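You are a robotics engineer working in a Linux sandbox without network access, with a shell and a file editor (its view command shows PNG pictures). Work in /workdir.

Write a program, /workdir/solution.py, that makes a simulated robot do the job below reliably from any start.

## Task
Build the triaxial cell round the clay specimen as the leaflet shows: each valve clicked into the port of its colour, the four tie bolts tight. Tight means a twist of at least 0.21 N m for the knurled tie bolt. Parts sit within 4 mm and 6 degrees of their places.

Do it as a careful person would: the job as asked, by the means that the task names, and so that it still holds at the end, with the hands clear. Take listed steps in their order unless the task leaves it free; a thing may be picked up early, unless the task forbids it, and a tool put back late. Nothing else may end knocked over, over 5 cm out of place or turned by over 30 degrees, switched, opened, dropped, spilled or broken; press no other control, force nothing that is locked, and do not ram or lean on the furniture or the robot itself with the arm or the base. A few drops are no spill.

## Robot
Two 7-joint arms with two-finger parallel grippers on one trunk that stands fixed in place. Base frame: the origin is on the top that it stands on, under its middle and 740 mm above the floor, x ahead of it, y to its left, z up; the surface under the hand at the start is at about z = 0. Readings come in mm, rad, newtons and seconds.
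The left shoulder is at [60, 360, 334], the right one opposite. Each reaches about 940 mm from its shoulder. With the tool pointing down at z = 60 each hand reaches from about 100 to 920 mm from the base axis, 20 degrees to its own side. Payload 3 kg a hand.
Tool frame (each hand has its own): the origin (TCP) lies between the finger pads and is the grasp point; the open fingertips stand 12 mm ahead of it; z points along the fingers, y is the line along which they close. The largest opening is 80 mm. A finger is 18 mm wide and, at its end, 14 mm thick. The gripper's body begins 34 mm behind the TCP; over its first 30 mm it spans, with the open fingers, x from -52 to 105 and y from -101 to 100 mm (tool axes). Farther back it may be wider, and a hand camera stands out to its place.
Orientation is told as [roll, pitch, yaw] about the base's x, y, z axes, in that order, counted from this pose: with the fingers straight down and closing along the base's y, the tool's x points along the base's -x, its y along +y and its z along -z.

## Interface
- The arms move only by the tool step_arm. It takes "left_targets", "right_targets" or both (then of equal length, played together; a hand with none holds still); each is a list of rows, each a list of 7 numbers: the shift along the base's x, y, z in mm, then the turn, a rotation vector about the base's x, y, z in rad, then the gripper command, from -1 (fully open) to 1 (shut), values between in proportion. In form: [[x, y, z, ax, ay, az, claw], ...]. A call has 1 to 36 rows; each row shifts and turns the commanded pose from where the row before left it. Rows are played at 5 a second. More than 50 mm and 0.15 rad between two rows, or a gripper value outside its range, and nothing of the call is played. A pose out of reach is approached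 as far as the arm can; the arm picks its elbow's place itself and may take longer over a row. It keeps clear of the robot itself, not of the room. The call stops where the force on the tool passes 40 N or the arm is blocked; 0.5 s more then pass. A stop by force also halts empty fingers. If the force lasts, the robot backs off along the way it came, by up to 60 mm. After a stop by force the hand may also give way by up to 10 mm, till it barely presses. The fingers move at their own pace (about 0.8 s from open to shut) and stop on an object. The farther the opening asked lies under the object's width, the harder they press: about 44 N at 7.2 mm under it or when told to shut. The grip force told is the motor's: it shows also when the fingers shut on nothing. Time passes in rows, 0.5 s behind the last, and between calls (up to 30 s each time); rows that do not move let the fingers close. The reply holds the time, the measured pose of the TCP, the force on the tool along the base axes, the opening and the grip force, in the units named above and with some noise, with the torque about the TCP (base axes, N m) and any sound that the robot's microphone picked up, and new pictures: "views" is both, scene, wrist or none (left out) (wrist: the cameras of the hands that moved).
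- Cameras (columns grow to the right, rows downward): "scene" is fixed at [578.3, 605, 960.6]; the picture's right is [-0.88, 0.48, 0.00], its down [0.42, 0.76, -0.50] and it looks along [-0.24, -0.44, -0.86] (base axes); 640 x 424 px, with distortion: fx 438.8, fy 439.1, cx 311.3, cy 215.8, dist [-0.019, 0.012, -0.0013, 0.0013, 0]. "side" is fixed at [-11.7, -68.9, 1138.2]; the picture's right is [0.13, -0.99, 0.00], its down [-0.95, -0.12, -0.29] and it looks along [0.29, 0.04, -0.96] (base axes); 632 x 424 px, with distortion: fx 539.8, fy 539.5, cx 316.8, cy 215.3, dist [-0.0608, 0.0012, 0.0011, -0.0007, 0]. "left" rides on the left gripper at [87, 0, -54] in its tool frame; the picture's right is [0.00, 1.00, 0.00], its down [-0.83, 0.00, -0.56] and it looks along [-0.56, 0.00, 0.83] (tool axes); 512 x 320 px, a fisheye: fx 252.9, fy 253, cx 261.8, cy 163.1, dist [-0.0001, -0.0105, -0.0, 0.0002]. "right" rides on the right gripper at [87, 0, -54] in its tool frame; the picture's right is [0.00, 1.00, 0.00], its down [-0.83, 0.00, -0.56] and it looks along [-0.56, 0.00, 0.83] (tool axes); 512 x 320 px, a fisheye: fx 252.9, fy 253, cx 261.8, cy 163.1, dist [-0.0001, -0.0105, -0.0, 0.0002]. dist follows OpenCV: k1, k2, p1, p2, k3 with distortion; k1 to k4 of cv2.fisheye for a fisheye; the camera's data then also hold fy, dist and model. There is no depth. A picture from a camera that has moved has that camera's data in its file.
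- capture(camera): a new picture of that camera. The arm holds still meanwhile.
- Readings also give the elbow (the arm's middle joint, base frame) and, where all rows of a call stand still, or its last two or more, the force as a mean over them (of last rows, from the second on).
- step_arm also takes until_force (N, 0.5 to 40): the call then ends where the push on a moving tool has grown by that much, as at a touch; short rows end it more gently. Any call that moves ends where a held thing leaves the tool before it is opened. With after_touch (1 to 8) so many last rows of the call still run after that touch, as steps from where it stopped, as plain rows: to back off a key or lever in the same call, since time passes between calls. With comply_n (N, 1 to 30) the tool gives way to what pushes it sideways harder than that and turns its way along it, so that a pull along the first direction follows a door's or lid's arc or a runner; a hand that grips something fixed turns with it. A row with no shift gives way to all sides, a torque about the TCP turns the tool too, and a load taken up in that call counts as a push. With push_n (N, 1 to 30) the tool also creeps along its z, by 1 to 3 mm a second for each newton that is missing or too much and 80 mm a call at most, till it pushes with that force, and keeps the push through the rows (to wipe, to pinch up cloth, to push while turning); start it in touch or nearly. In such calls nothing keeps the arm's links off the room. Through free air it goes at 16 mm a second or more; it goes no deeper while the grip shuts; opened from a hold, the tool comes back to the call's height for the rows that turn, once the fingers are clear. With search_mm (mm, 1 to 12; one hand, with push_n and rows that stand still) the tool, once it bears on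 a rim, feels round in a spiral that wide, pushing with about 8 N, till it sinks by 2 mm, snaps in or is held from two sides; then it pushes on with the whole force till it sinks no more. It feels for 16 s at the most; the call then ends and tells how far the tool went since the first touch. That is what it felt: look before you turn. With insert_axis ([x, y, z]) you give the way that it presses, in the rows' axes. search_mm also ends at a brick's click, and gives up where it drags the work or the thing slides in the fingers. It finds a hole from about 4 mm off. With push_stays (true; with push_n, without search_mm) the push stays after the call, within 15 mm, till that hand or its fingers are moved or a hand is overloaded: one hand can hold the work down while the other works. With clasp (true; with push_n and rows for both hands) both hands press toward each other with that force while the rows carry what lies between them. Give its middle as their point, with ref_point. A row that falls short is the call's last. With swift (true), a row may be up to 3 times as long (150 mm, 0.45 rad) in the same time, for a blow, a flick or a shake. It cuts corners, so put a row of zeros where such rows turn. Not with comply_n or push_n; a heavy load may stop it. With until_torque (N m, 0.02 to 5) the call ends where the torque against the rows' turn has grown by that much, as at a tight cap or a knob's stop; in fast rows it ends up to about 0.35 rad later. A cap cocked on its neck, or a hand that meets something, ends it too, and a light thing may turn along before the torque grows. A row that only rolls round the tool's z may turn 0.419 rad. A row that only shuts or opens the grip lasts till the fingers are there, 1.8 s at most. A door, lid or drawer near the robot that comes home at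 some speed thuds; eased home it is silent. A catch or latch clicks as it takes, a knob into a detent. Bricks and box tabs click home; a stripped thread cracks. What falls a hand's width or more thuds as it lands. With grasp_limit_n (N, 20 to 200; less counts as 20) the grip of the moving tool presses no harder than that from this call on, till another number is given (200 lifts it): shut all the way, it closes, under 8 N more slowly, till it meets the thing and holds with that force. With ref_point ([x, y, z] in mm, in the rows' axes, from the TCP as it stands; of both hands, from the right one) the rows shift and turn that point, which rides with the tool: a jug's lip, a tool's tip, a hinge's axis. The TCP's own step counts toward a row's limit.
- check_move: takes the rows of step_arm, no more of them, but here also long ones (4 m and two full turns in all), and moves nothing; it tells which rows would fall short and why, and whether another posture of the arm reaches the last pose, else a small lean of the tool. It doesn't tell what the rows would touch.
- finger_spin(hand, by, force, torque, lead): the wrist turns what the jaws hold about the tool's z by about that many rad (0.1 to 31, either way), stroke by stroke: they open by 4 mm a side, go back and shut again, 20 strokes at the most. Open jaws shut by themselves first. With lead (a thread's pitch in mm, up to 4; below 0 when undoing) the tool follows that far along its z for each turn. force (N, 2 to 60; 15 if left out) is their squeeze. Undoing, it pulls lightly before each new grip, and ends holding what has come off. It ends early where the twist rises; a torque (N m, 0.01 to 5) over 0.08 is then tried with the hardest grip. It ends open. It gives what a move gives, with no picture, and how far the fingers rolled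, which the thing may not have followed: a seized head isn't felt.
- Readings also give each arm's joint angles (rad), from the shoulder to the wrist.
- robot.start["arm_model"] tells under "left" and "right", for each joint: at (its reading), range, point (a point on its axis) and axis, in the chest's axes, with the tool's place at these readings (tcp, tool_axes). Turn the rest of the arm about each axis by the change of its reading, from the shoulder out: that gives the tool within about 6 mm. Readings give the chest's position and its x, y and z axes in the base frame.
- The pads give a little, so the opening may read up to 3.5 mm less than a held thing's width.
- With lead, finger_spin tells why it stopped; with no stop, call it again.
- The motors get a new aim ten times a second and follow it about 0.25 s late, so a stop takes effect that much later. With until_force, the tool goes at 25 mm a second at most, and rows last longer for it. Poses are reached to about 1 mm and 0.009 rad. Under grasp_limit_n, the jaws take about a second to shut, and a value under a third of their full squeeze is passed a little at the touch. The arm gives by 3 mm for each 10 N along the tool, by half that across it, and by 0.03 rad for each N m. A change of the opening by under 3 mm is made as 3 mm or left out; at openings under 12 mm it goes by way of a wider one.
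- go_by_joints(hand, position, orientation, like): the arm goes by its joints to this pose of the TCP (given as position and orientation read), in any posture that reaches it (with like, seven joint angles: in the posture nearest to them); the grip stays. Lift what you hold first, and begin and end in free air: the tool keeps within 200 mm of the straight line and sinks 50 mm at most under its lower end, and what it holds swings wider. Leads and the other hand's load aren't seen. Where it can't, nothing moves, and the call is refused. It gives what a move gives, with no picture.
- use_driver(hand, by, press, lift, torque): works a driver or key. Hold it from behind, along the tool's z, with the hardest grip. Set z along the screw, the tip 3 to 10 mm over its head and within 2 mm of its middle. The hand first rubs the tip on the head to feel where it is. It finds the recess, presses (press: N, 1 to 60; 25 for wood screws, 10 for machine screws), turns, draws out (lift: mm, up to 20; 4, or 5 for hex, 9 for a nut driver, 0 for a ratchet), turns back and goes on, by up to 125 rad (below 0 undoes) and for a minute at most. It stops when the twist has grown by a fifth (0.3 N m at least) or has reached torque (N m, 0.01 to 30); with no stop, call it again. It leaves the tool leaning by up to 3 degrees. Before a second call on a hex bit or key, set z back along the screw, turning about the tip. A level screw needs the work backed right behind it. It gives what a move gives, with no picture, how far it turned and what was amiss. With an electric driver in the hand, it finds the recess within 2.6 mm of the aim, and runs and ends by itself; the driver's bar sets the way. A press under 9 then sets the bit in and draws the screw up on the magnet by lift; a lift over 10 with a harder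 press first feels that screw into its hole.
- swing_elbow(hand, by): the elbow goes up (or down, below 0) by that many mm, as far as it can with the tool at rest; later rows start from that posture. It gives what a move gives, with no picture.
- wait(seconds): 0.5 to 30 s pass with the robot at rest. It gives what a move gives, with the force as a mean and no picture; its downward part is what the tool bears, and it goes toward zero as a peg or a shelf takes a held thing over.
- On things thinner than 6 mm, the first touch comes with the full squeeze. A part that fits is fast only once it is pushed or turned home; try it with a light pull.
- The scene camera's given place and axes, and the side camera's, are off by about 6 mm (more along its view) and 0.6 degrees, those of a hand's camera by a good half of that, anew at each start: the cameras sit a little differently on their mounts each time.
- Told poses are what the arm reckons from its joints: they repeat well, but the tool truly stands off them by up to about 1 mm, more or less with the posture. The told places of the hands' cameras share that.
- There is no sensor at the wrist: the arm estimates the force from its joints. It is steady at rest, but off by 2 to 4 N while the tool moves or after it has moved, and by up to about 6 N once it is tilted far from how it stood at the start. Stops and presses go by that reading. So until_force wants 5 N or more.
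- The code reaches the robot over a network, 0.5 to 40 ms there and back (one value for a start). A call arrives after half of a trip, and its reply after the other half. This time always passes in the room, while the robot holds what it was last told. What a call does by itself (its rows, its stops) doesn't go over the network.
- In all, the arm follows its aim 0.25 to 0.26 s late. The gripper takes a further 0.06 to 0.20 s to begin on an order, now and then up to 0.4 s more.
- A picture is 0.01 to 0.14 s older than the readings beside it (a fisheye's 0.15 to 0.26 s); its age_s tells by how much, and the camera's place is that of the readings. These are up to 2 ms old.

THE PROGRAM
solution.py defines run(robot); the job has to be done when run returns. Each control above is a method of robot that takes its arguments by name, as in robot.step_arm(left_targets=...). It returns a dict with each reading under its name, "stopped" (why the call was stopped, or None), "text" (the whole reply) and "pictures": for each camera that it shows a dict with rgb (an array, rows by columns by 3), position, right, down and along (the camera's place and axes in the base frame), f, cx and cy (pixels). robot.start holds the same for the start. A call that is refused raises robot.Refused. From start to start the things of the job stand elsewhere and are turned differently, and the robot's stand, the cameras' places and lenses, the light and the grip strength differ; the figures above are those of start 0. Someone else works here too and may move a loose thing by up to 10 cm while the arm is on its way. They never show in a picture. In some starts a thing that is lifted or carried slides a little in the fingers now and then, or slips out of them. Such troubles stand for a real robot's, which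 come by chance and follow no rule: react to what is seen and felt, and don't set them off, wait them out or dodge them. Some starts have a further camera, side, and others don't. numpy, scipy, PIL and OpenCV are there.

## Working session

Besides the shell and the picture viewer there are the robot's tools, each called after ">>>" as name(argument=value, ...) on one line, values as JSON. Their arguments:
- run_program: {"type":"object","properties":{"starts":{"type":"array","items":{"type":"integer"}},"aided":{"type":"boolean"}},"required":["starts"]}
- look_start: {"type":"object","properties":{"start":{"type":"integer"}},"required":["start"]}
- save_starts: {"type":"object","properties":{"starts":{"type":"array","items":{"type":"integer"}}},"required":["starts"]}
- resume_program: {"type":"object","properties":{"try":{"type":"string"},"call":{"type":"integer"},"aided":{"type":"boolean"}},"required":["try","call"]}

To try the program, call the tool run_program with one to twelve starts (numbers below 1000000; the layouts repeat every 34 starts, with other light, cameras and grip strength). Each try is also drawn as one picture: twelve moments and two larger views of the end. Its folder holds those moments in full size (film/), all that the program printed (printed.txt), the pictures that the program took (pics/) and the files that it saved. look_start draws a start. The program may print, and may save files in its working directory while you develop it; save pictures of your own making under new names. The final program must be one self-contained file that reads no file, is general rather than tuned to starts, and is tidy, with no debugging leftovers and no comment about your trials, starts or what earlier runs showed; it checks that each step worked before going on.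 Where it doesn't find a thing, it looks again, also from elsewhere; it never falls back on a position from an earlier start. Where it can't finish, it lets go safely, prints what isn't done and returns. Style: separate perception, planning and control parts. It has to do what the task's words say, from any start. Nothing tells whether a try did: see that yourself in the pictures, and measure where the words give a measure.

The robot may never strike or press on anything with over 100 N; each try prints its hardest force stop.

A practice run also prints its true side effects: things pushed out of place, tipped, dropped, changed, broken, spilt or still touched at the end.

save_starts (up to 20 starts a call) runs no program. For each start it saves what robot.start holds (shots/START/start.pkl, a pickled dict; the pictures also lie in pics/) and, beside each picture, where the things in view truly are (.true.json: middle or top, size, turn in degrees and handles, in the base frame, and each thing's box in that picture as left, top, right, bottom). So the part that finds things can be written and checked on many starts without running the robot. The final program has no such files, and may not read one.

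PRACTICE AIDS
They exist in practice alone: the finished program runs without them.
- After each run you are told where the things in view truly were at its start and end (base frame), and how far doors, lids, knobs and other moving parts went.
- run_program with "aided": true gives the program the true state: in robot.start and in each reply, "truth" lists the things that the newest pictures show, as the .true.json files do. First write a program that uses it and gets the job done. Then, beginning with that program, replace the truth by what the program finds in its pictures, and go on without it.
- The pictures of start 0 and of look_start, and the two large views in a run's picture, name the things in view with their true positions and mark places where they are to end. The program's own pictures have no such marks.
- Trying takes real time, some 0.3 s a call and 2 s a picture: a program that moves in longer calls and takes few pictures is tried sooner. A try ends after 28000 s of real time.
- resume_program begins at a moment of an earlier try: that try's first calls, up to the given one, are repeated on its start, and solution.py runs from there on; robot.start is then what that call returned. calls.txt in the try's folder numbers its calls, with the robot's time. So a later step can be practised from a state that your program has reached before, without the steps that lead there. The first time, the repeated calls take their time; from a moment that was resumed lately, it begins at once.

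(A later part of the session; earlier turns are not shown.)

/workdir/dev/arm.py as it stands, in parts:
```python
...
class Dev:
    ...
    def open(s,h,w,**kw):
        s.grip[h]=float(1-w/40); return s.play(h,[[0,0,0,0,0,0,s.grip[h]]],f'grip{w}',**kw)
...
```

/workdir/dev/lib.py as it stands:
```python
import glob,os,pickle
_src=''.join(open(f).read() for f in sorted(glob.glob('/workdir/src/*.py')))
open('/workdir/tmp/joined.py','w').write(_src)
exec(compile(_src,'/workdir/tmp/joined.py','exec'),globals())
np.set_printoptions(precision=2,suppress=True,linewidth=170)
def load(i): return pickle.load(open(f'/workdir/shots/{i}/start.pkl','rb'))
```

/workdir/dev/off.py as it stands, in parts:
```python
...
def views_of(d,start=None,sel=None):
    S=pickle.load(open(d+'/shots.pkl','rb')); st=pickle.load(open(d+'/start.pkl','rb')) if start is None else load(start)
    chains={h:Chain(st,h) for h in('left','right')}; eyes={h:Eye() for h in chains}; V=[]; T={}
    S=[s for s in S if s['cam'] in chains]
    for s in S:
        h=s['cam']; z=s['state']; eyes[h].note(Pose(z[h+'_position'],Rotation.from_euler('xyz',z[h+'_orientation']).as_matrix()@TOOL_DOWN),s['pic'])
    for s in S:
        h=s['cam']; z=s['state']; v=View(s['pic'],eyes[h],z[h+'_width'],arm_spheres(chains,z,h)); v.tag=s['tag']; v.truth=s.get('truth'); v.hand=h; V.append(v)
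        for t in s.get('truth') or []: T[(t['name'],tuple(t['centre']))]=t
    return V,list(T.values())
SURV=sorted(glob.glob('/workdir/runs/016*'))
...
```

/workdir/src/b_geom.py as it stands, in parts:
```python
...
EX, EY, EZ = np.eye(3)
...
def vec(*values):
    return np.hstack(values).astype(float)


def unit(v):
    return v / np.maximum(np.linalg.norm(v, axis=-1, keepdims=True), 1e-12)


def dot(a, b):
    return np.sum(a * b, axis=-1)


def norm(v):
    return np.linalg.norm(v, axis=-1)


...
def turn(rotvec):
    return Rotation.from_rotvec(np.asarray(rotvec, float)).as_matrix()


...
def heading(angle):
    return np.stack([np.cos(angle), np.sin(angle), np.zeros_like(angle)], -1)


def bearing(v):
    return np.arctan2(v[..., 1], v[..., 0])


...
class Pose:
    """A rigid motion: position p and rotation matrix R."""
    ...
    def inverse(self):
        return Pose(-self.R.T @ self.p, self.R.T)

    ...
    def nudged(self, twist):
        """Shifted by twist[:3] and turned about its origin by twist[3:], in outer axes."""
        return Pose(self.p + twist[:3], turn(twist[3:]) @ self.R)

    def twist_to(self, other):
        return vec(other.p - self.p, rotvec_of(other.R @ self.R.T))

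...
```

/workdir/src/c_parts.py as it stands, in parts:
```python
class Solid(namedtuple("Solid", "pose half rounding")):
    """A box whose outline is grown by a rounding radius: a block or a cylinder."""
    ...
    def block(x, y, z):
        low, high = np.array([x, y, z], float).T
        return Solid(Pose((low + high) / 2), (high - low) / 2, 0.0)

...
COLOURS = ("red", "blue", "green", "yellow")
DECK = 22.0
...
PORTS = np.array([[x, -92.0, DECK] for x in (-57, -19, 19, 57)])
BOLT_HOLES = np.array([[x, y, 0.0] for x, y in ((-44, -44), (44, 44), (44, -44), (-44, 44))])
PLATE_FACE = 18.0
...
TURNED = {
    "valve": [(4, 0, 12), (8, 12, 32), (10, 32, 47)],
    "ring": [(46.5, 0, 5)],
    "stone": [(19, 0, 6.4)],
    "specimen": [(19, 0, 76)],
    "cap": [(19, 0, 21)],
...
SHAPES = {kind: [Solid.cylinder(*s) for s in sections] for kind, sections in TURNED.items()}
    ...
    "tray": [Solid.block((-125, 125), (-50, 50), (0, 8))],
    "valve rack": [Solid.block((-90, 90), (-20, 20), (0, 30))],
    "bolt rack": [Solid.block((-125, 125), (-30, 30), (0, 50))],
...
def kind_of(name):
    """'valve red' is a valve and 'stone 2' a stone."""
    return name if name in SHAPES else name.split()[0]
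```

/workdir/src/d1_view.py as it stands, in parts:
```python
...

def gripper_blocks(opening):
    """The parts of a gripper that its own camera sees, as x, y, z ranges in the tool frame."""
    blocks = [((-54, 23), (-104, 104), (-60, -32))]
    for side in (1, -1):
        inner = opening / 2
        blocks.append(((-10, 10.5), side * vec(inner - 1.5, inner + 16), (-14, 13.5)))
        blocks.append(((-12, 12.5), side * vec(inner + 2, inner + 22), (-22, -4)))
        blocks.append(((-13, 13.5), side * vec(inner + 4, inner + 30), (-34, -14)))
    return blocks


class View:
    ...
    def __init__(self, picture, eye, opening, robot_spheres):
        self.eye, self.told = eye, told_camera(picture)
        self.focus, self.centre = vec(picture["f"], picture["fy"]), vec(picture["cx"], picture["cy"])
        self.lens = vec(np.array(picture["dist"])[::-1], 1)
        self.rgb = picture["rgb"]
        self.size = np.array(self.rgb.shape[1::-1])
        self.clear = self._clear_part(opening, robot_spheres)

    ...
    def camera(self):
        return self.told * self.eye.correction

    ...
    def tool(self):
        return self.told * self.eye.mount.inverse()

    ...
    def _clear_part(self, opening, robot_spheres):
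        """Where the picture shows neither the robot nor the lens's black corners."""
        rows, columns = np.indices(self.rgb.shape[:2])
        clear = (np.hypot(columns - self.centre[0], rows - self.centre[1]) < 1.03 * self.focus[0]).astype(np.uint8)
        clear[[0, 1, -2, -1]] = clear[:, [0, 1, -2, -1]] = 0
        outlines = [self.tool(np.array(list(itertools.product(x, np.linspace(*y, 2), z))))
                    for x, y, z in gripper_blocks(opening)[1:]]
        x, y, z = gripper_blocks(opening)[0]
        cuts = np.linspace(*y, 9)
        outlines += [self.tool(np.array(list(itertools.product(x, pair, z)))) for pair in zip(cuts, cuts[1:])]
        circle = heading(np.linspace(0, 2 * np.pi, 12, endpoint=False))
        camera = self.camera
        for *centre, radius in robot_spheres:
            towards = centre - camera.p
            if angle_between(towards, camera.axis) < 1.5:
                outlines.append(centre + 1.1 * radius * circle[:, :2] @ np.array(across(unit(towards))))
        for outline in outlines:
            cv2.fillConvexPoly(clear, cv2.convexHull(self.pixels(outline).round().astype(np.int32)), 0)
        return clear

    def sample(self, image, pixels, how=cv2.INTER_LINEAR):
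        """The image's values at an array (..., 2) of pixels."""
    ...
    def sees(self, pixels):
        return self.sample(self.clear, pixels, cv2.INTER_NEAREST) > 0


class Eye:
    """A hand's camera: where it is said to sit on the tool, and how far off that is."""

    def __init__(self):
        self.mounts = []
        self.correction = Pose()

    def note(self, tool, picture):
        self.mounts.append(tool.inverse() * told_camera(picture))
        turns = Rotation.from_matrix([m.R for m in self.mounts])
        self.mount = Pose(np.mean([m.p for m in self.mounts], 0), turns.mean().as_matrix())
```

View /workdir/tmp/sheet.jpg

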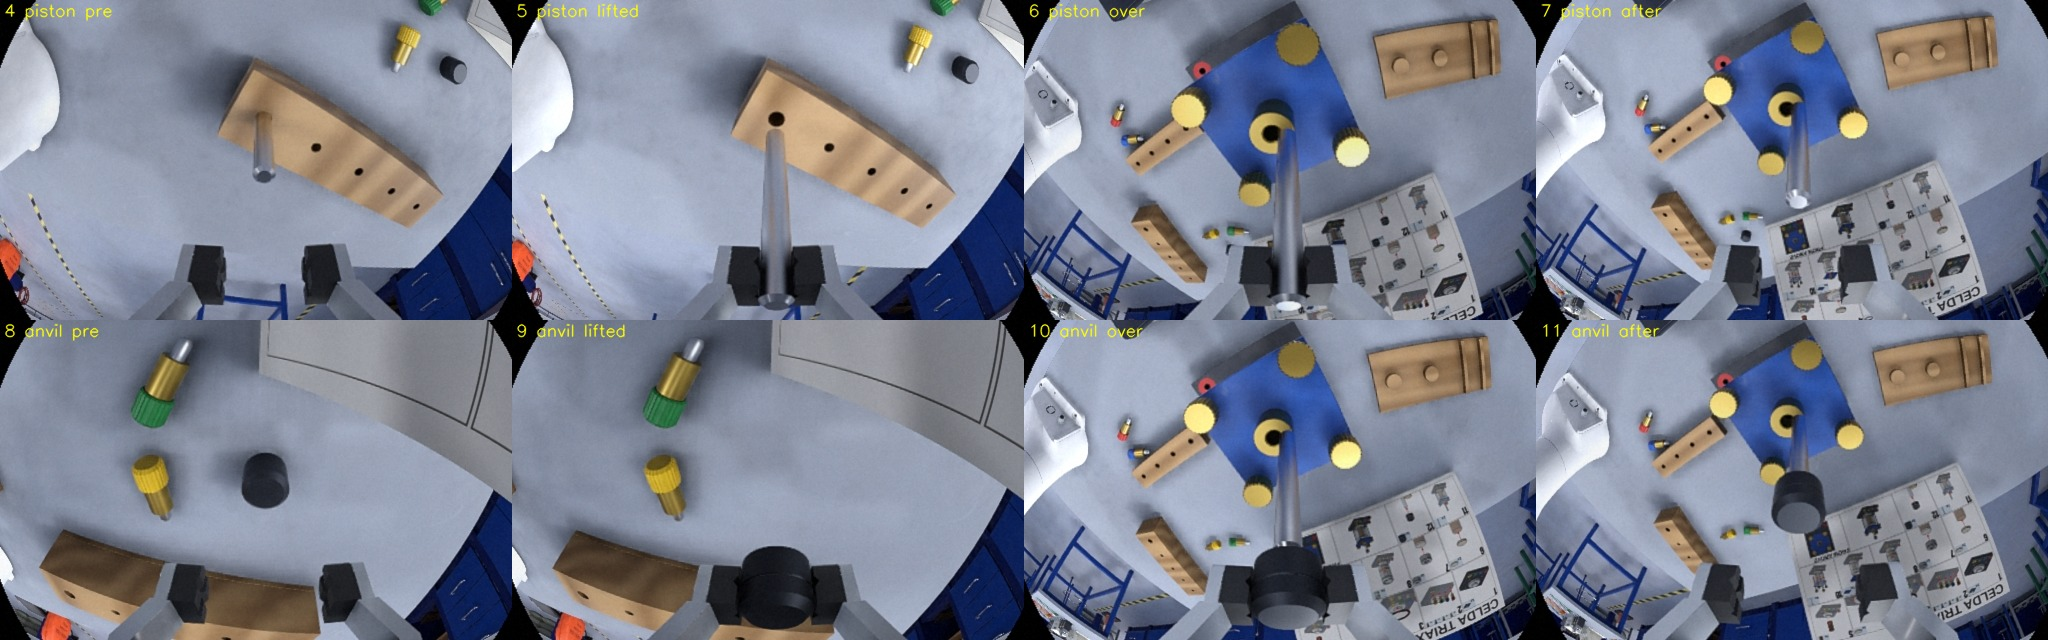

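```bash
cd /workdir && python3 - <<'E'
s=open('src/b_geom.py').read()
s=s.rstrip('\n')+'''

    def hides(self, points, eye, grown):
        """Which points the solid, grown by that much, hides from the eye."""
        start = (eye - self.pose.p) @ self.pose.R
        ray = (points - eye) @ self.pose.R + 1e-9
        half = self.half + self.rounding * vec(1, 1, 0) + grown
        cuts = (np.array([-half, half])[:, None] - start) / ray
        enters, leaves = cuts.min(0).max(-1), cuts.max(0).min(-1)
        if self.rounding:
            flat = dot(ray[:, :2], ray[:, :2])
            middle = -ray[:, :2] @ start[:2] / flat
            spread = middle ** 2 - (start[:2] @ start[:2] - half[0] ** 2) / flat
            spread = np.sign(spread) * np.sqrt(np.abs(spread))
            enters, leaves = np.maximum(enters, middle - spread), np.minimum(leaves, middle + spread)
        return np.maximum(enters, 0) < np.minimum(leaves, 1)


def circle(radius, z=0.0, count=12):
    return radius * heading(np.linspace(0, 2 * np.pi, count, endpoint=False)) + z * EZ


'''
open('src/b_geom.py','w').write(s)
s=open('src/d1_view.py').read()
s=s.replace('''def gripper_blocks(opening):''','''def ramp(value, start, end):
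    return np.clip((value - start) / (end - start), 0, 1)


# Ranges of hue, saturation and brightness, with the table taken as plain grey of brightness 1.
PAINTS = {
    "red": ((-10, 13), (0.35, 2), (0.2, 9)),
    "brown": ((17, 27), (0.42, 2), (0.15, 9)),
    "wood": ((29, 37), (0.28, 0.62), (0.3, 9)),
    "yellow": ((41, 56), (0.35, 2), (0.25, 9)),
    "green": ((110, 155), (0.28, 2), (0.2, 9)),
    "blue": ((208, 232), (0.4, 2), (0.2, 9)),
    "cream": ((35, 68), (0.09, 0.24), (0.9, 9)),
    "dark": ((-400, 400), (-1, 0.3), (-1, 0.62)),
    "grey": ((-400, 400), (-1, 0.12), (0.65, 9)),
}


def gripper_blocks(opening):''')
s=s.replace('''    blocks = [((-54, 23), (-104, 104), (-60, -32))]
''','''    blocks = [((-54, 23), vec(y, y + 26), (-60, -32)) for y in range(-104, 104, 26)]
''')
s=s.replace('''((-10, 10.5), side * vec(inner - 1.5, inner + 16), (-14, 13.5))''','''((-10, 11), side * vec(inner - 1.5, inner + 16), (-14, 14.5))''')
old=s[s.index("        outlines = [self.tool("):s.index("        camera = self.camera\n        for *centre")]
s=s.replace(old,'''        outlines = [self.tool(list(itertools.product(*block))) for block in gripper_blocks(opening)]
''').replace("1.1 * radius * circle[:, :2] @","circle(1.1 * radius)[:, :2] @")
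s=s.replace('''        self.size = np.array(self.rgb.shape[1::-1])
''','''        self.layers = {}
''')
s=s.replace('''

class Eye:''','''
    def mm_per_pixel(self, point):
        return norm(point - self.camera.p) / self.focus[0]

    def table_colour(self):
        """The colour that most of the picture has."""
        return np.median(self.rgb[self.clear > 0], axis=0)

    def layer(self, name):
        """The picture balanced to a grey table, or a measure taken of that."""
        if name not in self.layers:
            self.layers[name] = self._make_layer(name).astype(np.float32)
        return self.layers[name]

    def _make_layer(self, name):
        if name == "balanced":
            image = self.rgb / self.eye.white
            grey = (self.clear > 0) & (np.ptp(image, axis=-1) < 0.12 * image.max(-1))
            return image / np.percentile(image[grey] if grey.any() else image, 60)
        if name == "contrast":
            red, green, blue = np.moveaxis(np.sqrt(self.layer("balanced") + 0.05), -1, 0)
            return cv2.GaussianBlur(np.dstack([(red + green + blue) / 1.5, 1.5 * (red - green), red + green - 2 * blue]), None, 0.7)
        if name == "grain":
            dx, dy = (cv2.Sobel(self.layer("contrast"), -1, *order, scale=1 / 8) for order in ((1, 0), (0, 1)))
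            tensor = cv2.GaussianBlur(np.dstack([dot(dx, dx) - dot(dy, dy), 2 * dot(dx, dy), dot(dx, dx) + dot(dy, dy)]), None, 0.8)
            return tensor[..., :2] / (tensor[..., 2:] + 0.025 ** 2)
        if name == "hsv":
            return cv2.cvtColor(cv2.GaussianBlur(self.layer("balanced"), None, 0.7), cv2.COLOR_RGB2HSV)
        hue, saturation, value = np.moveaxis(self.layer("hsv"), -1, 0)
        measures = ((hue + 60) % 360 - 60, saturation, value)
        match = 1.0
        for measure, (low, high), soft in zip(measures, PAINTS[name], (4, 0.07, 0.15)):
            match = match * ramp(measure, low - soft, low) * ramp(measure, high + soft, high)
        return match


class Eye:''')
s=s.replace('''        self.correction = Pose()
''','''        self.correction = Pose()
        self.white = np.ones(3)
''')
open('src/d1_view.py','w').write(s)
s=open('src/c_parts.py').read()
s=s.replace('"valve rack": [Solid.block((-90, 90), (-20, 20), (0, 30))]','"valve stand": [Solid.block((-90, 90), (-22, 22), (0, 22))]')
open('src/c_parts.py','w').write(s)
E
cat > src/d2_looks.py <<'E'
# ============================================================================
# Perception: what the parts look like
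# ============================================================================

def outline(x, y, z):
    corners = [vec(x[i], y[j], z) for i, j in ((0, 0), (1, 0), (1, 1), (0, 1))]
    return list(zip(corners, corners[1:] + corners[:1]))


def box_edges(solid):
    (x, y, z) = np.array([solid.pose.p - solid.half, solid.pose.p + solid.half]).T
    return outline(x, y, z[0]) + outline(x, y, z[1])


def grid(x, y, z):
    return np.array(list(itertools.product(*map(np.atleast_1d, (x, y, z)))), float)


def trace(rims, lines, spacing):
    """Points along level circles (radius, centre) and straight lines, with their directions."""
    points, tangents = [np.zeros((0, 3))], [np.zeros((0, 3))]
    for radius, centre in rims:
        spokes = circle(1, 0, int(np.clip(2 * np.pi * radius / spacing, 10, 120)))
        points.append(radius * spokes + (centre if np.ndim(centre) else centre * EZ))
        tangents.append(np.cross(EZ, spokes))
    for a, b in lines:
        a, b = vec(a), vec(b)
        count = int(np.clip(norm(b - a) / spacing, 3, 50))
        points.append(np.linspace(a, b, count + 2)[1:-1])
        tangents.append(np.tile(unit(b - a), (count, 1)))
    return np.vstack(points), np.vstack(tangents)


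class Look:
    """A part's edges, for measuring its pose, and clues to it, for searching.

    A clue is (paint, points) that have that paint, ("not " + paint, points), or
    ("edge", points, directions).  The search goes through them in their order.
    """

    def __init__(self, clues, rims=(), walls=(), lines=(), period=None, rest=Pose()):
        self.clues, self.rims, self.walls, self.lines = clues, list(rims), walls, list(lines)
        self.period, self.rest = period, rest

    def edges(self, eye, spacing):
        """Edge points and directions as seen from a point in the part's frame."""
        lines = list(self.lines)
        for radius, bottom, top in self.walls:
            if norm(eye[:2]) > 1.5 * radius:
                for side in (1, -1):
                    foot = radius * heading(bearing(eye) + side * np.arccos(radius / norm(eye[:2])))
                    lines.append((foot + bottom * EZ, foot + top * EZ))
        return trace(self.rims, lines, spacing)


def edge_clue(rims=(), lines=(), spacing=8):
    return ("edge", *trace(rims, lines, spacing))


def valve_look(colour):
    sides = [(vec(0, s * r, a), vec(0, s * r, b)) for r, a, b in TURNED["valve"] for s in (1, -1)]
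    clues = [(colour, grid(0, (0, -6, 6), (39.5, 35, 44))), ("yellow", grid(0, (-4, 4), (16, 22, 28))),
             ("not " + colour, np.vstack([grid(0, (-17, 17), (36, 43)), grid(0, (-6, 6), 54), grid(0, 0, (2, 6))])),
             edge_clue(lines=sides + [(vec(0, -10, 47), vec(0, 10, 47))], spacing=4)]
    lying = turn(EY * np.radians(85))
    return Look(clues, [(10, 47), (10, 32), (8, 12), (2.5, 0)], [(4, 3, 12), (8, 12, 32), (10, 32, 47)],
                period=2 * np.pi, rest=Pose(9 * EZ - 23.5 * lying[:, 2], lying))


def block_look(kind, holes, patches):
    solid = SHAPES[kind][0]
    clues = [("wood", patches), edge_clue(lines=box_edges(solid)[4:], spacing=15)]
    return Look(clues, holes, lines=box_edges(solid), period=np.pi)


def make_looks():
    deck, face = box_edges(SHAPES["base"][0]), box_edges(SHAPES["plate"][0])
    discs, base_holes = [(15, p) for p in PORTS], [(4.4, p + DECK * EZ) for p in BOLT_HOLES]
    plate_holes = [(4.7, p + PLATE_FACE * EZ) for p in BOLT_HOLES]
    bands = [(46, z) for z in (109, 116, 24, 31)]
    looks = {
        "base": Look([(c, p + circle(10, 0, 6)) for c, p in zip(COLOURS, PORTS)]
                     + [edge_clue(discs + base_holes), edge_clue(lines=deck[4:], spacing=15)],
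                     discs + base_holes + [(4.8, p) for p in PORTS], lines=deck, period=2 * np.pi),
        "plate": Look([("blue", circle(38, PLATE_FACE, 8)), ("not blue", circle(8, 40, 4)),
                       edge_clue(lines=face[4:], spacing=12), edge_clue(plate_holes + [(16, 46)])],
                      plate_holes + [(16, 46), (8, 46), (16, PLATE_FACE)], [(16, PLATE_FACE, 46)], face, np.pi / 2),
        "ring": Look([("red", circle(43, 3, 16)), ("not red", circle(31, 3, 8)), edge_clue([(46.5, 3), (39.5, 3)])],
                     [(46.5, 5), (39.5, 5), (46.5, 0)], rest=Pose(17 * EZ)),
        "stone": Look([("cream", circle(12, 6, 6)), ("not cream", circle(28, 6, 8)), edge_clue([(19, 6.4)], spacing=5)],
                      [(19, 6.4), (19, 0)], rest=Pose(17 * EZ)),
        "specimen": Look([("brown", circle(12, 70, 6)), ("brown", circle(12, 8, 6)), edge_clue([(19, 76)], spacing=5)],
                         [(19, 76), (19, 0)], [(19, 0, 76)]),
        "cap": Look([edge_clue([(19, 21)], spacing=6), edge_clue([(8, 21)], spacing=4), ("grey", circle(13, 21, 6))],
                    [(19, 21), (8, 21), (19, 0)], [(19, 0, 21)]),
        "chamber": Look([edge_clue([(46, 112.5)], spacing=12), edge_clue([(46, 27.5)], spacing=12),
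                         edge_clue([(46, 139)], spacing=12)], bands + [(46, 140), (46, 0)], [(46, 0, 140)]),
        "bolt": Look([("yellow", circle(8, 185, 6)), edge_clue([(14, 191)], spacing=4)],
                     [(14, 191), (14, 175)], [(14, 175, 191), (4, 0, 167)], rest=Pose(6 * EZ)),
        "piston": Look([edge_clue([(5.5, 114.5)], spacing=2)], [(4.5, 115), (6, 113.5)], [(6, 3, 113)], rest=Pose(6 * EZ)),
        "anvil": Look([("dark", circle(7, 16, 6)), ("not dark", circle(28, 11, 8)), edge_clue([(12.5, 20)], spacing=4)],
                      [(13, 0), (13, 19.5), (10.5, 22)], [(13, 0, 19.5)]),
        "tray": block_look("tray", [], grid((0, -10, 115, -115), (40, -40), 8)),
        "valve stand": block_look("valve stand", [(4.8, p) for p in grid((-57, -19, 19, 57), 0, 22)], grid((0, -78, 78), (13, -13), 22)),
        "bolt rack": block_look("bolt rack", [], grid((0, -115, 115, 60, -60), (20, -20), 50)),
    }
    looks.update({f"valve {colour}": valve_look(colour) for colour in COLOURS})
    return looks


LOOKS = make_looks()


def look_of(name):
    return LOOKS.get(name) or LOOKS[kind_of(name)]


E
cat > src/d3_find.py <<'E'
# ============================================================================
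# Perception: searching and measuring
# ============================================================================

def clue_values(views, clue, p, R):
    """How well a clue holds, from 0 to 1, for a part at positions p and rotations R."""
    name, points = clue[:2]
    places = points @ np.swapaxes(R, -1, -2) + p[:, None]
    middles = places.mean(1)
    worth = np.array([v.sees(v.pixels(middles)) / norm(middles - v.camera.p) ** 7 for v in views])
    worth = worth / (worth.max(0) + 1e-40) if len(views) > 1 else np.ones((1, len(p)))
    total, weight = np.zeros(places.shape[:2]), np.full(places.shape[:2], 1e-3)
    for view, share in zip(views, worth):
        use = np.flatnonzero(share > 0.12)
        pixels = view.pixels(places[use])
        if name == "edge":
            dx, dy = np.moveaxis(unit(view.pixels(places[use] + clue[2] @ np.swapaxes(R[use], -1, -2)) - pixels), -1, 0)
            value = dot(view.sample(view.layer("grain"), pixels), np.stack([dy * dy - dx * dx, -2 * dx * dy], -1))
        else:
            value = view.sample(view.layer(name.split()[-1]), pixels)
            value = 1 - value if name.startswith("not") else value
        seen = view.sees(pixels) * share[use, None]
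        total[use] += value * seen
        weight[use] += seen
    counted = weight > 0.01
    return (total / weight).sum(1) / np.maximum(counted.sum(1), 0.6 * len(points))


def best_of(scores, count):
    return np.argsort(-scores, kind="stable")[:count]


def search(views, look, centre, reach, rest=None, count=3):
    """The likeliest poses of a part that rests within reach (x, y) of centre, with their scores."""
    rest = rest or look.rest
    step = np.clip(1.7 * min(v.mm_per_pixel(centre) for v in views), 1.0, 3.0)
    p = grid(*(np.arange(c - r, c + r, step) for c, r in zip(centre, np.broadcast_to(reach, 2))), 0)
    R = np.broadcast_to(rest.R, (len(p), 3, 3))
    if look.period:
        paint, points = look.clues[0]
        anchor = rest(points[0])
        spots = p[clue_values(views, (paint, anchor[None] * EZ), p, np.broadcast_to(np.eye(3), R.shape)) > 0.4]
        spots = spots[::len(spots) // 12000 + 1]
        size = max(norm(rest(clue[1]) - anchor).max() for clue in look.clues)
        yaws = turn(np.outer(np.arange(0, 2 * np.pi, np.clip(1.5 * step / size, 0.04, 0.15)), EZ))
        p = (spots[:, None] + yaws @ (rest.p - anchor * vec(1, 1, 0))).reshape(-1, 3)
        R = np.tile(yaws @ rest.R, (len(spots), 1, 1))
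    else:
        p = p + rest.p
    score = np.zeros(len(p))
    for clue, keep in zip(look.clues, [15000, 5000] + [2000] * len(look.clues)):
        for first in range(0, len(p), 20000):
            part = slice(first, first + 20000)
            score[part] += clue_values(views, clue, p[part], R[part]) / len(look.clues)
        best = best_of(score, keep)
        p, R, score = p[best], R[best], score[best]
    found = []
    while len(p) and len(found) < count:
        found.append((score[0], Pose(p[0], R[0])))
        apart = norm(p - p[0]) > 12
        p, R, score = p[apart], R[apart], score[apart]
    return found


Matches = namedtuple("Matches", "view points normals pixels strength")
Measure = namedtuple("Measure", "pose quality seen")


def match_edges(view, name, pose, others, reach):
    """The picture's edges that lie within reach pixels of the part's visible edges."""
    eye = pose.inverse()(view.camera.p)
    points, tangents = look_of(name).edges(eye, 3 * view.mm_per_pixel(pose.p))
    places = pose(points)
    pixels = view.pixels(places)
    along = view.pixels(pose(points + tangents)) - pixels
    normals = unit(along)[:, ::-1] * [1, -1]
    shown = view.sees(pixels + 2 * normals) & view.sees(pixels - 2 * normals)
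    for solid in opaque(name):
        shown &= ~solid.hides(points, eye, -0.5)
    for solid in others:
        shown &= ~solid.hides(places + 4 * unit(view.camera.p - places), view.camera.p, 1.5)
    points, pixels, normals, along = points[shown], pixels[shown], normals[shown], unit(along[shown])
    offsets = np.arange(-reach - 1, reach + 1.1, 0.5)
    lines = pixels[:, None] + offsets[:, None] * normals[:, None]
    profile = sum(view.sample(view.layer("contrast"), lines + k * along[:, None]) for k in (-1, 0, 1)) / 3
    slope = norm(profile[:, 2:] - profile[:, :-2])
    before, at, after = slope[:, :-2], slope[:, 1:-1], slope[:, 2:]
    peaks = ((at >= before) & (at > after)) * np.sqrt(at) * np.exp(-(offsets[2:-2] / reach) ** 2)
    row, best = np.arange(len(points)), peaks.argmax(1)
    before, at, after = before[row, best], at[row, best], after[row, best]
    shift = offsets[2:-2][best] + np.clip(0.25 * (after - before) / (2 * at - before - after + 1e-9), -0.25, 0.25)
    strength = ramp(at, 0.008, 0.04) * (peaks[row, best] > 0)
    return Matches(view, points, normals, pixels + shift[:, None] * normals, strength)


def misfit(matches, pose, camera=None):
    return dot(matches.view.pixels(pose(matches.points), camera) - matches.pixels, matches.normals)


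def solve(residuals, strength, start, spread, scale):
    """Robust least squares for unknowns that are thought to lie within spread of nought."""
    x, free = start.copy(), np.flatnonzero(spread)
    for _ in range(4):
        r = residuals(x)
        J = np.stack([(residuals(x + 1e-4 * np.eye(len(x))[k]) - r) / 1e-4 for k in free], -1)
        weight = strength / (1 + (r / scale) ** 2) ** 2
        prior = 1 / spread[free] ** 2
        x[free] -= np.linalg.solve(J.T @ (J * weight[:, None]) + np.diag(prior), J.T @ (weight * r) + prior * x[free])
    return x


ON_TABLE = vec(20, 20, 0, 0, 0, 0.3)


def measure(views, name, guess, others=(), spread=ON_TABLE, frame=None, reach=4.0):
    """Fits a part's edges to the pictures.

    spread tells how far it may have shifted along and turned about the axes of frame.
    The quality is the share of its visible edges that the pictures bear out.
    """
    frame = frame or Pose(guess.p)
    held = frame.inverse() * guess

    def posed(x):
        return frame * Pose(x[:3], turn(x[3:])) * held

    x = np.zeros(6)
    for window in [w for w in (9.0, 6.0, 4.0, 3.0, 2.0, 1.5) if w <= reach]:
        found = [match_edges(v, name, posed(x), others, window) for v in views]
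        strength = np.concatenate([m.strength for m in found])
        if len(strength) < 8:
            return Measure(guess, 0.0, len(strength))
        x = solve(lambda x: np.concatenate([misfit(m, posed(x)) for m in found]), strength, x, spread, window / 2)
    off = np.concatenate([misfit(m, posed(x)) for m in found])
    return Measure(posed(x), np.mean(strength * ramp(np.abs(off), 1.4, 0.7)), len(off))


def calibrate(views, base, others):
    """Corrects a hand camera's mount by pictures of the base from several sides."""
    eye = views[0].eye
    spread = vec(4, 4, 4, 0.006, 0.006, 0.006, 20, 20, 0.3)
    x = vec(Pose().twist_to(eye.correction), 0, 0, 0)

    def posed(x):
        return Pose().nudged(x[:6]), base.nudged(vec(x[6:8], 0, 0, 0, x[8]))

    def residuals(x):
        correction, pose = posed(x)
        return np.concatenate([misfit(m, pose, m.view.told * correction) for m in found])

    own = []
    for view in views:
        rough = search([view], LOOKS["base"], base(PORTS[0]), 15, count=1)
        own.append(measure([view], "base", rough[0][1] if rough else base, others, vec(9, 9, 5, 0.01, 0.01, 0.05)))
    found = [match_edges(v, "base", m.pose, others, 1.5) for v, m in zip(views, own) if m.quality > 0.5]
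    if len(found) < 3:
        return None
    strength = np.concatenate([m.strength for m in found])
    for scale in (30, 5, 1.5, 0.7):
        x = solve(residuals, strength, x, spread, scale)
    eye.correction, pose = posed(x)
    return Measure(pose, np.mean(strength * ramp(np.abs(residuals(x)), 1.4, 0.7)), len(strength))


E
python3 - <<'E'
s=open('/workdir/src/c_parts.py').read()
s=s.rstrip('\n')+'''


def opaque(name):
    """The solids of a part that hide what is behind them."""
    return [] if name in ("ring", "chamber") else SHAPES[kind_of(name)]


'''
open('/workdir/src/c_parts.py','w').write(s)
s=open('/workdir/dev/off.py').read()
s=s.replace("    return V,list(T.values())","""    for h,e in eyes.items():
        c=[v.table_colour() for v in V if v.hand==h]
        if c: e.white=np.median(c,0)
    return V,list(T.values())""")
s+='''
def draw(v,name,pose,others=(),sc=3,half=70,m=None):
    m=match_edges(v,name,pose,others,1.5); px=v.pixels(pose(m.points)); off=misfit(m,pose)
    if not len(px): return np.zeros((420,420,3),np.uint8)
    u0=(px.min(0)+px.max(0))/2; half=max(np.ptp(px,axis=0).max()/2+8,20); sc=210/half
    M=np.array([[sc,0,sc*(half-u0[0])],[0,sc,sc*(half-u0[1])]])
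    im=cv2.warpAffine(np.ascontiguousarray(v.rgb[:,:,::-1]),M,(420,420),flags=cv2.INTER_CUBIC)
    for u,s,o in zip(px,m.strength,off):
        q=M@[*u,1]; cv2.circle(im,(int(q[0]*16),int(q[1]*16)),18,(0,255,0) if s>0.5 and abs(o)<1 else (255,0,255),-1,cv2.LINE_AA,4)
    return im
NAMES={'cell base':'base','porous stone':'stone','clay specimen':'specimen','specimen top cap':'cap','seal ring':'ring','clear chamber':'chamber','top plate':'plate','loading piston':'piston','piston anvil':'anvil','knurled tie bolt':'bolt','valve stand':'valve stand',**{f'{c} valve':f'valve {c}' for c in COLOURS}}
def centre_of(n,pose): return pose([0,-25,0]) if n=='base' else pose([0,0,23.5]) if n.startswith('valve') and n!='valve stand' else pose.p
def err(n,pose,T):
    c=[centre_of(n,pose)[:2]-t['centre'][:2] for t in T if NAMES.get(t['name'])==(n if n in NAMES.values() else kind_of(n))]
    return min(c,key=norm) if c else vec(np.nan,np.nan)
'''
open('/workdir/dev/off.py','w').write(s)
E
cd dev && cat > t_search.py <<'E'
from off import *
import time,sys
from collections import defaultdict
out=defaultdict(list); tm=defaultdict(float)
for d in SURV:
    V,T=views_of(d)
    for n,look in LOOKS.items():
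        if n=='piston' or (len(sys.argv)>1 and not n.startswith(tuple(sys.argv[1:]))): continue
        t=time.time(); f=search(V,look,vec(330,0,0),(390,700),count=5 if n=='bolt' else 3); tm[n]+=time.time()-t
        out[n].append(' '.join(f'{s:.2f}'+('*' if norm(err(n,p,T))<6 else f'({p.p[0]:.0f},{p.p[1]:.0f})' ) for s,p in (f[:3] if n=='stone' else f[2:] if n=='bolt' else f[:2])))
for n in out: print(f'{n:12s} {tm[n]/len(SURV):.1f}s',' | '.join(out[n]))
E
python3 t_search.py
```

```text
base         1.3s 0.91* 0.71(289,29) | 0.91* 0.72(236,160) | 0.87* 0.66(336,25) | 0.85* 0.68(268,124) | 0.88* 0.66(242,30) | 0.91* 0.73(415,146) | 0.85* 0.65(392,14) | 0.78(376,-142) 0.63(375,-155)
plate        1.5s 0.90* | 0.88* | 0.89* | 0.89* | 0.87* | 0.89* | 0.89* 0.60(420,-201) | 0.82(368,-310)
ring         0.8s 0.91* 0.47(261,362) | 0.89* 0.46(258,530) | 0.91* 0.47(246,428) | 0.86* 0.53(255,464) | 0.88* 0.47(249,416) | 0.94* 0.48(345,491) | 0.89* 0.49(198,380) | 0.83* 0.49(246,143)
stone        0.4s 0.98* 0.97* 0.85(165,-676) | 0.96* 0.94(210,350) 0.78(69,-286) | 0.97* 0.94* 0.85(162,-679) | 0.96* 0.96* 0.81(63,287) | 0.97* 0.94* 0.86(165,-676) | 0.98* 0.98* 0.78(165,-643) | 0.98* 0.96* 0.80(66,287) | 0.88* 0.87(246,-13) 0.80(66,287)
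specimen     0.4s 0.92* 0.54(9,227) | 0.92* 0.62(36,104) | 0.94* 0.62(138,74) | 0.92* 0.55(126,272) | 0.93* 0.60(99,221) | 0.95* 0.55(168,548) | 0.90* 0.60(348,140) | 0.83* 0.58(63,65)
cap          1.5s 0.84* 0.53(375,98) | 0.80* 0.64(699,341) | 0.83* 0.55(69,-448) | 0.77* 0.56(51,284) | 0.78* 0.56(582,113) | 0.85* 0.54(57,-286) | 0.78* 0.53(69,-445) | 0.75* 0.59(588,-121)
chamber      1.5s 0.56* 0.30(417,-103) | 0.52* 0.40(258,512) | 0.49* 0.29(447,344) | 0.45* 0.37(264,461) | 0.44* 0.31(264,398) | 0.55* 0.33(516,539) | 0.43* 0.38(216,359) | 0.41* 0.31(249,161)
bolt         0.3s 0.87(453,-313) 0.87* 0.43(426,-97) | 0.86(288,-208) 0.85* 0.56(249,32) | 0.88(387,-343) 0.84* 0.43(444,-124) | 0.86* 0.85(465,-265) 0.47(417,-73) | 0.83(387,-334) 0.76* 0.51(402,-106) | 0.89* 0.88* 0.48(414,-70) | 0.91* 0.88* 0.55(450,-232) | 0.87(465,-556) 0.73(369,-577) 0.53(414,-301)
anvil        0.5s 0.84* 0.71(597,107) | 0.93* 0.77(690,-301) | 0.85* 0.73(693,116) | 0.84* 0.68(699,299) | 0.72* 0.72(681,125) | 0.90* 0.68(336,-334) | 0.91* 0.81(708,113) | 0.83(681,-298) 0.77(645,-94)
tray         4.1s 0.93(257,311) 0.68(256,324) | 0.92(236,441) 0.70(239,453) | 0.93(258,337) 0.72(256,350) | 0.91(274,393) 0.78(271,381) | 0.93(268,332) 0.68(266,345) | 0.94(358,407) 0.71(361,395) | 0.92(225,295) 0.72(231,283) | 0.88(248,87) 0.69(247,74)
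valve stand  2.8s 0.96(244,-157) 0.75(245,-205) | 0.96(145,-55) 0.75(143,-106) | 0.96(256,-180) 0.70(371,-339) | 0.96(239,-106) 0.79(238,-118) | 0.97(245,-148) 0.70(374,-329) | 0.96(244,-61) 0.70(244,-115) | 0.95(153,-99) 0.76(156,-87) | 0.90(248,-364) 0.76(247,-352)
bolt rack    4.3s 0.78(353,-309) 0.62(314,-309) | 0.77(236,-207) 0.66(249,-207) | 0.80(338,-348) 0.65(326,-351) | 0.78(413,-283) 0.68(425,-279) | 0.75(339,-332) 0.62(327,-333) | 0.82(332,-219) 0.67(344,-218) | 0.88(406,-390) 0.72(418,-387) | 0.76(416,-566) 0.69(403,-570)
valve red    0.4s 0.84* 0.70* | 0.82* 0.70* | 0.87* 0.72* | 0.80(201,-211) 0.67(205,-223) | 0.85* 0.72(447,-52) | 0.86* 0.70(476,-28) | 0.78* 0.68* | 0.78(119,-465) 0.68*
valve blue   0.8s 0.46(415,-181) 0.45(337,-143) | 0.46(318,-62) 0.44(262,28) | 0.50(367,-158) 0.48(418,-108) | 0.49(378,-24) 0.48(369,-130) | 0.50(299,-129) 0.49(344,-77) | 0.50(318,-91) 0.50(350,-35) | 0.49(560,-91) 0.47(547,-113) | 0.53(305,-89) 0.48(259,-153)
valve green  0.3s 0.87* 0.70(321,-390) | 0.84* 0.71(373,132) | 0.86* 0.77(281,-147) | 0.89* 0.71(120,-78) | 0.85* 0.69* | 0.85* 0.71* | 0.78* 0.65* | 0.78(304,-452) 0.69(313,-459)
valve yellow 0.4s 0.91* 0.80(519,-10) | 0.89* 0.80(756,538) | 0.89* 0.79(163,-253) | 0.88* 0.78(460,-128) | 0.85* 0.77* | 0.91* 0.77* | 0.82* 0.75(197,-99) | 0.88(454,-281) 0.80(463,-288)
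```

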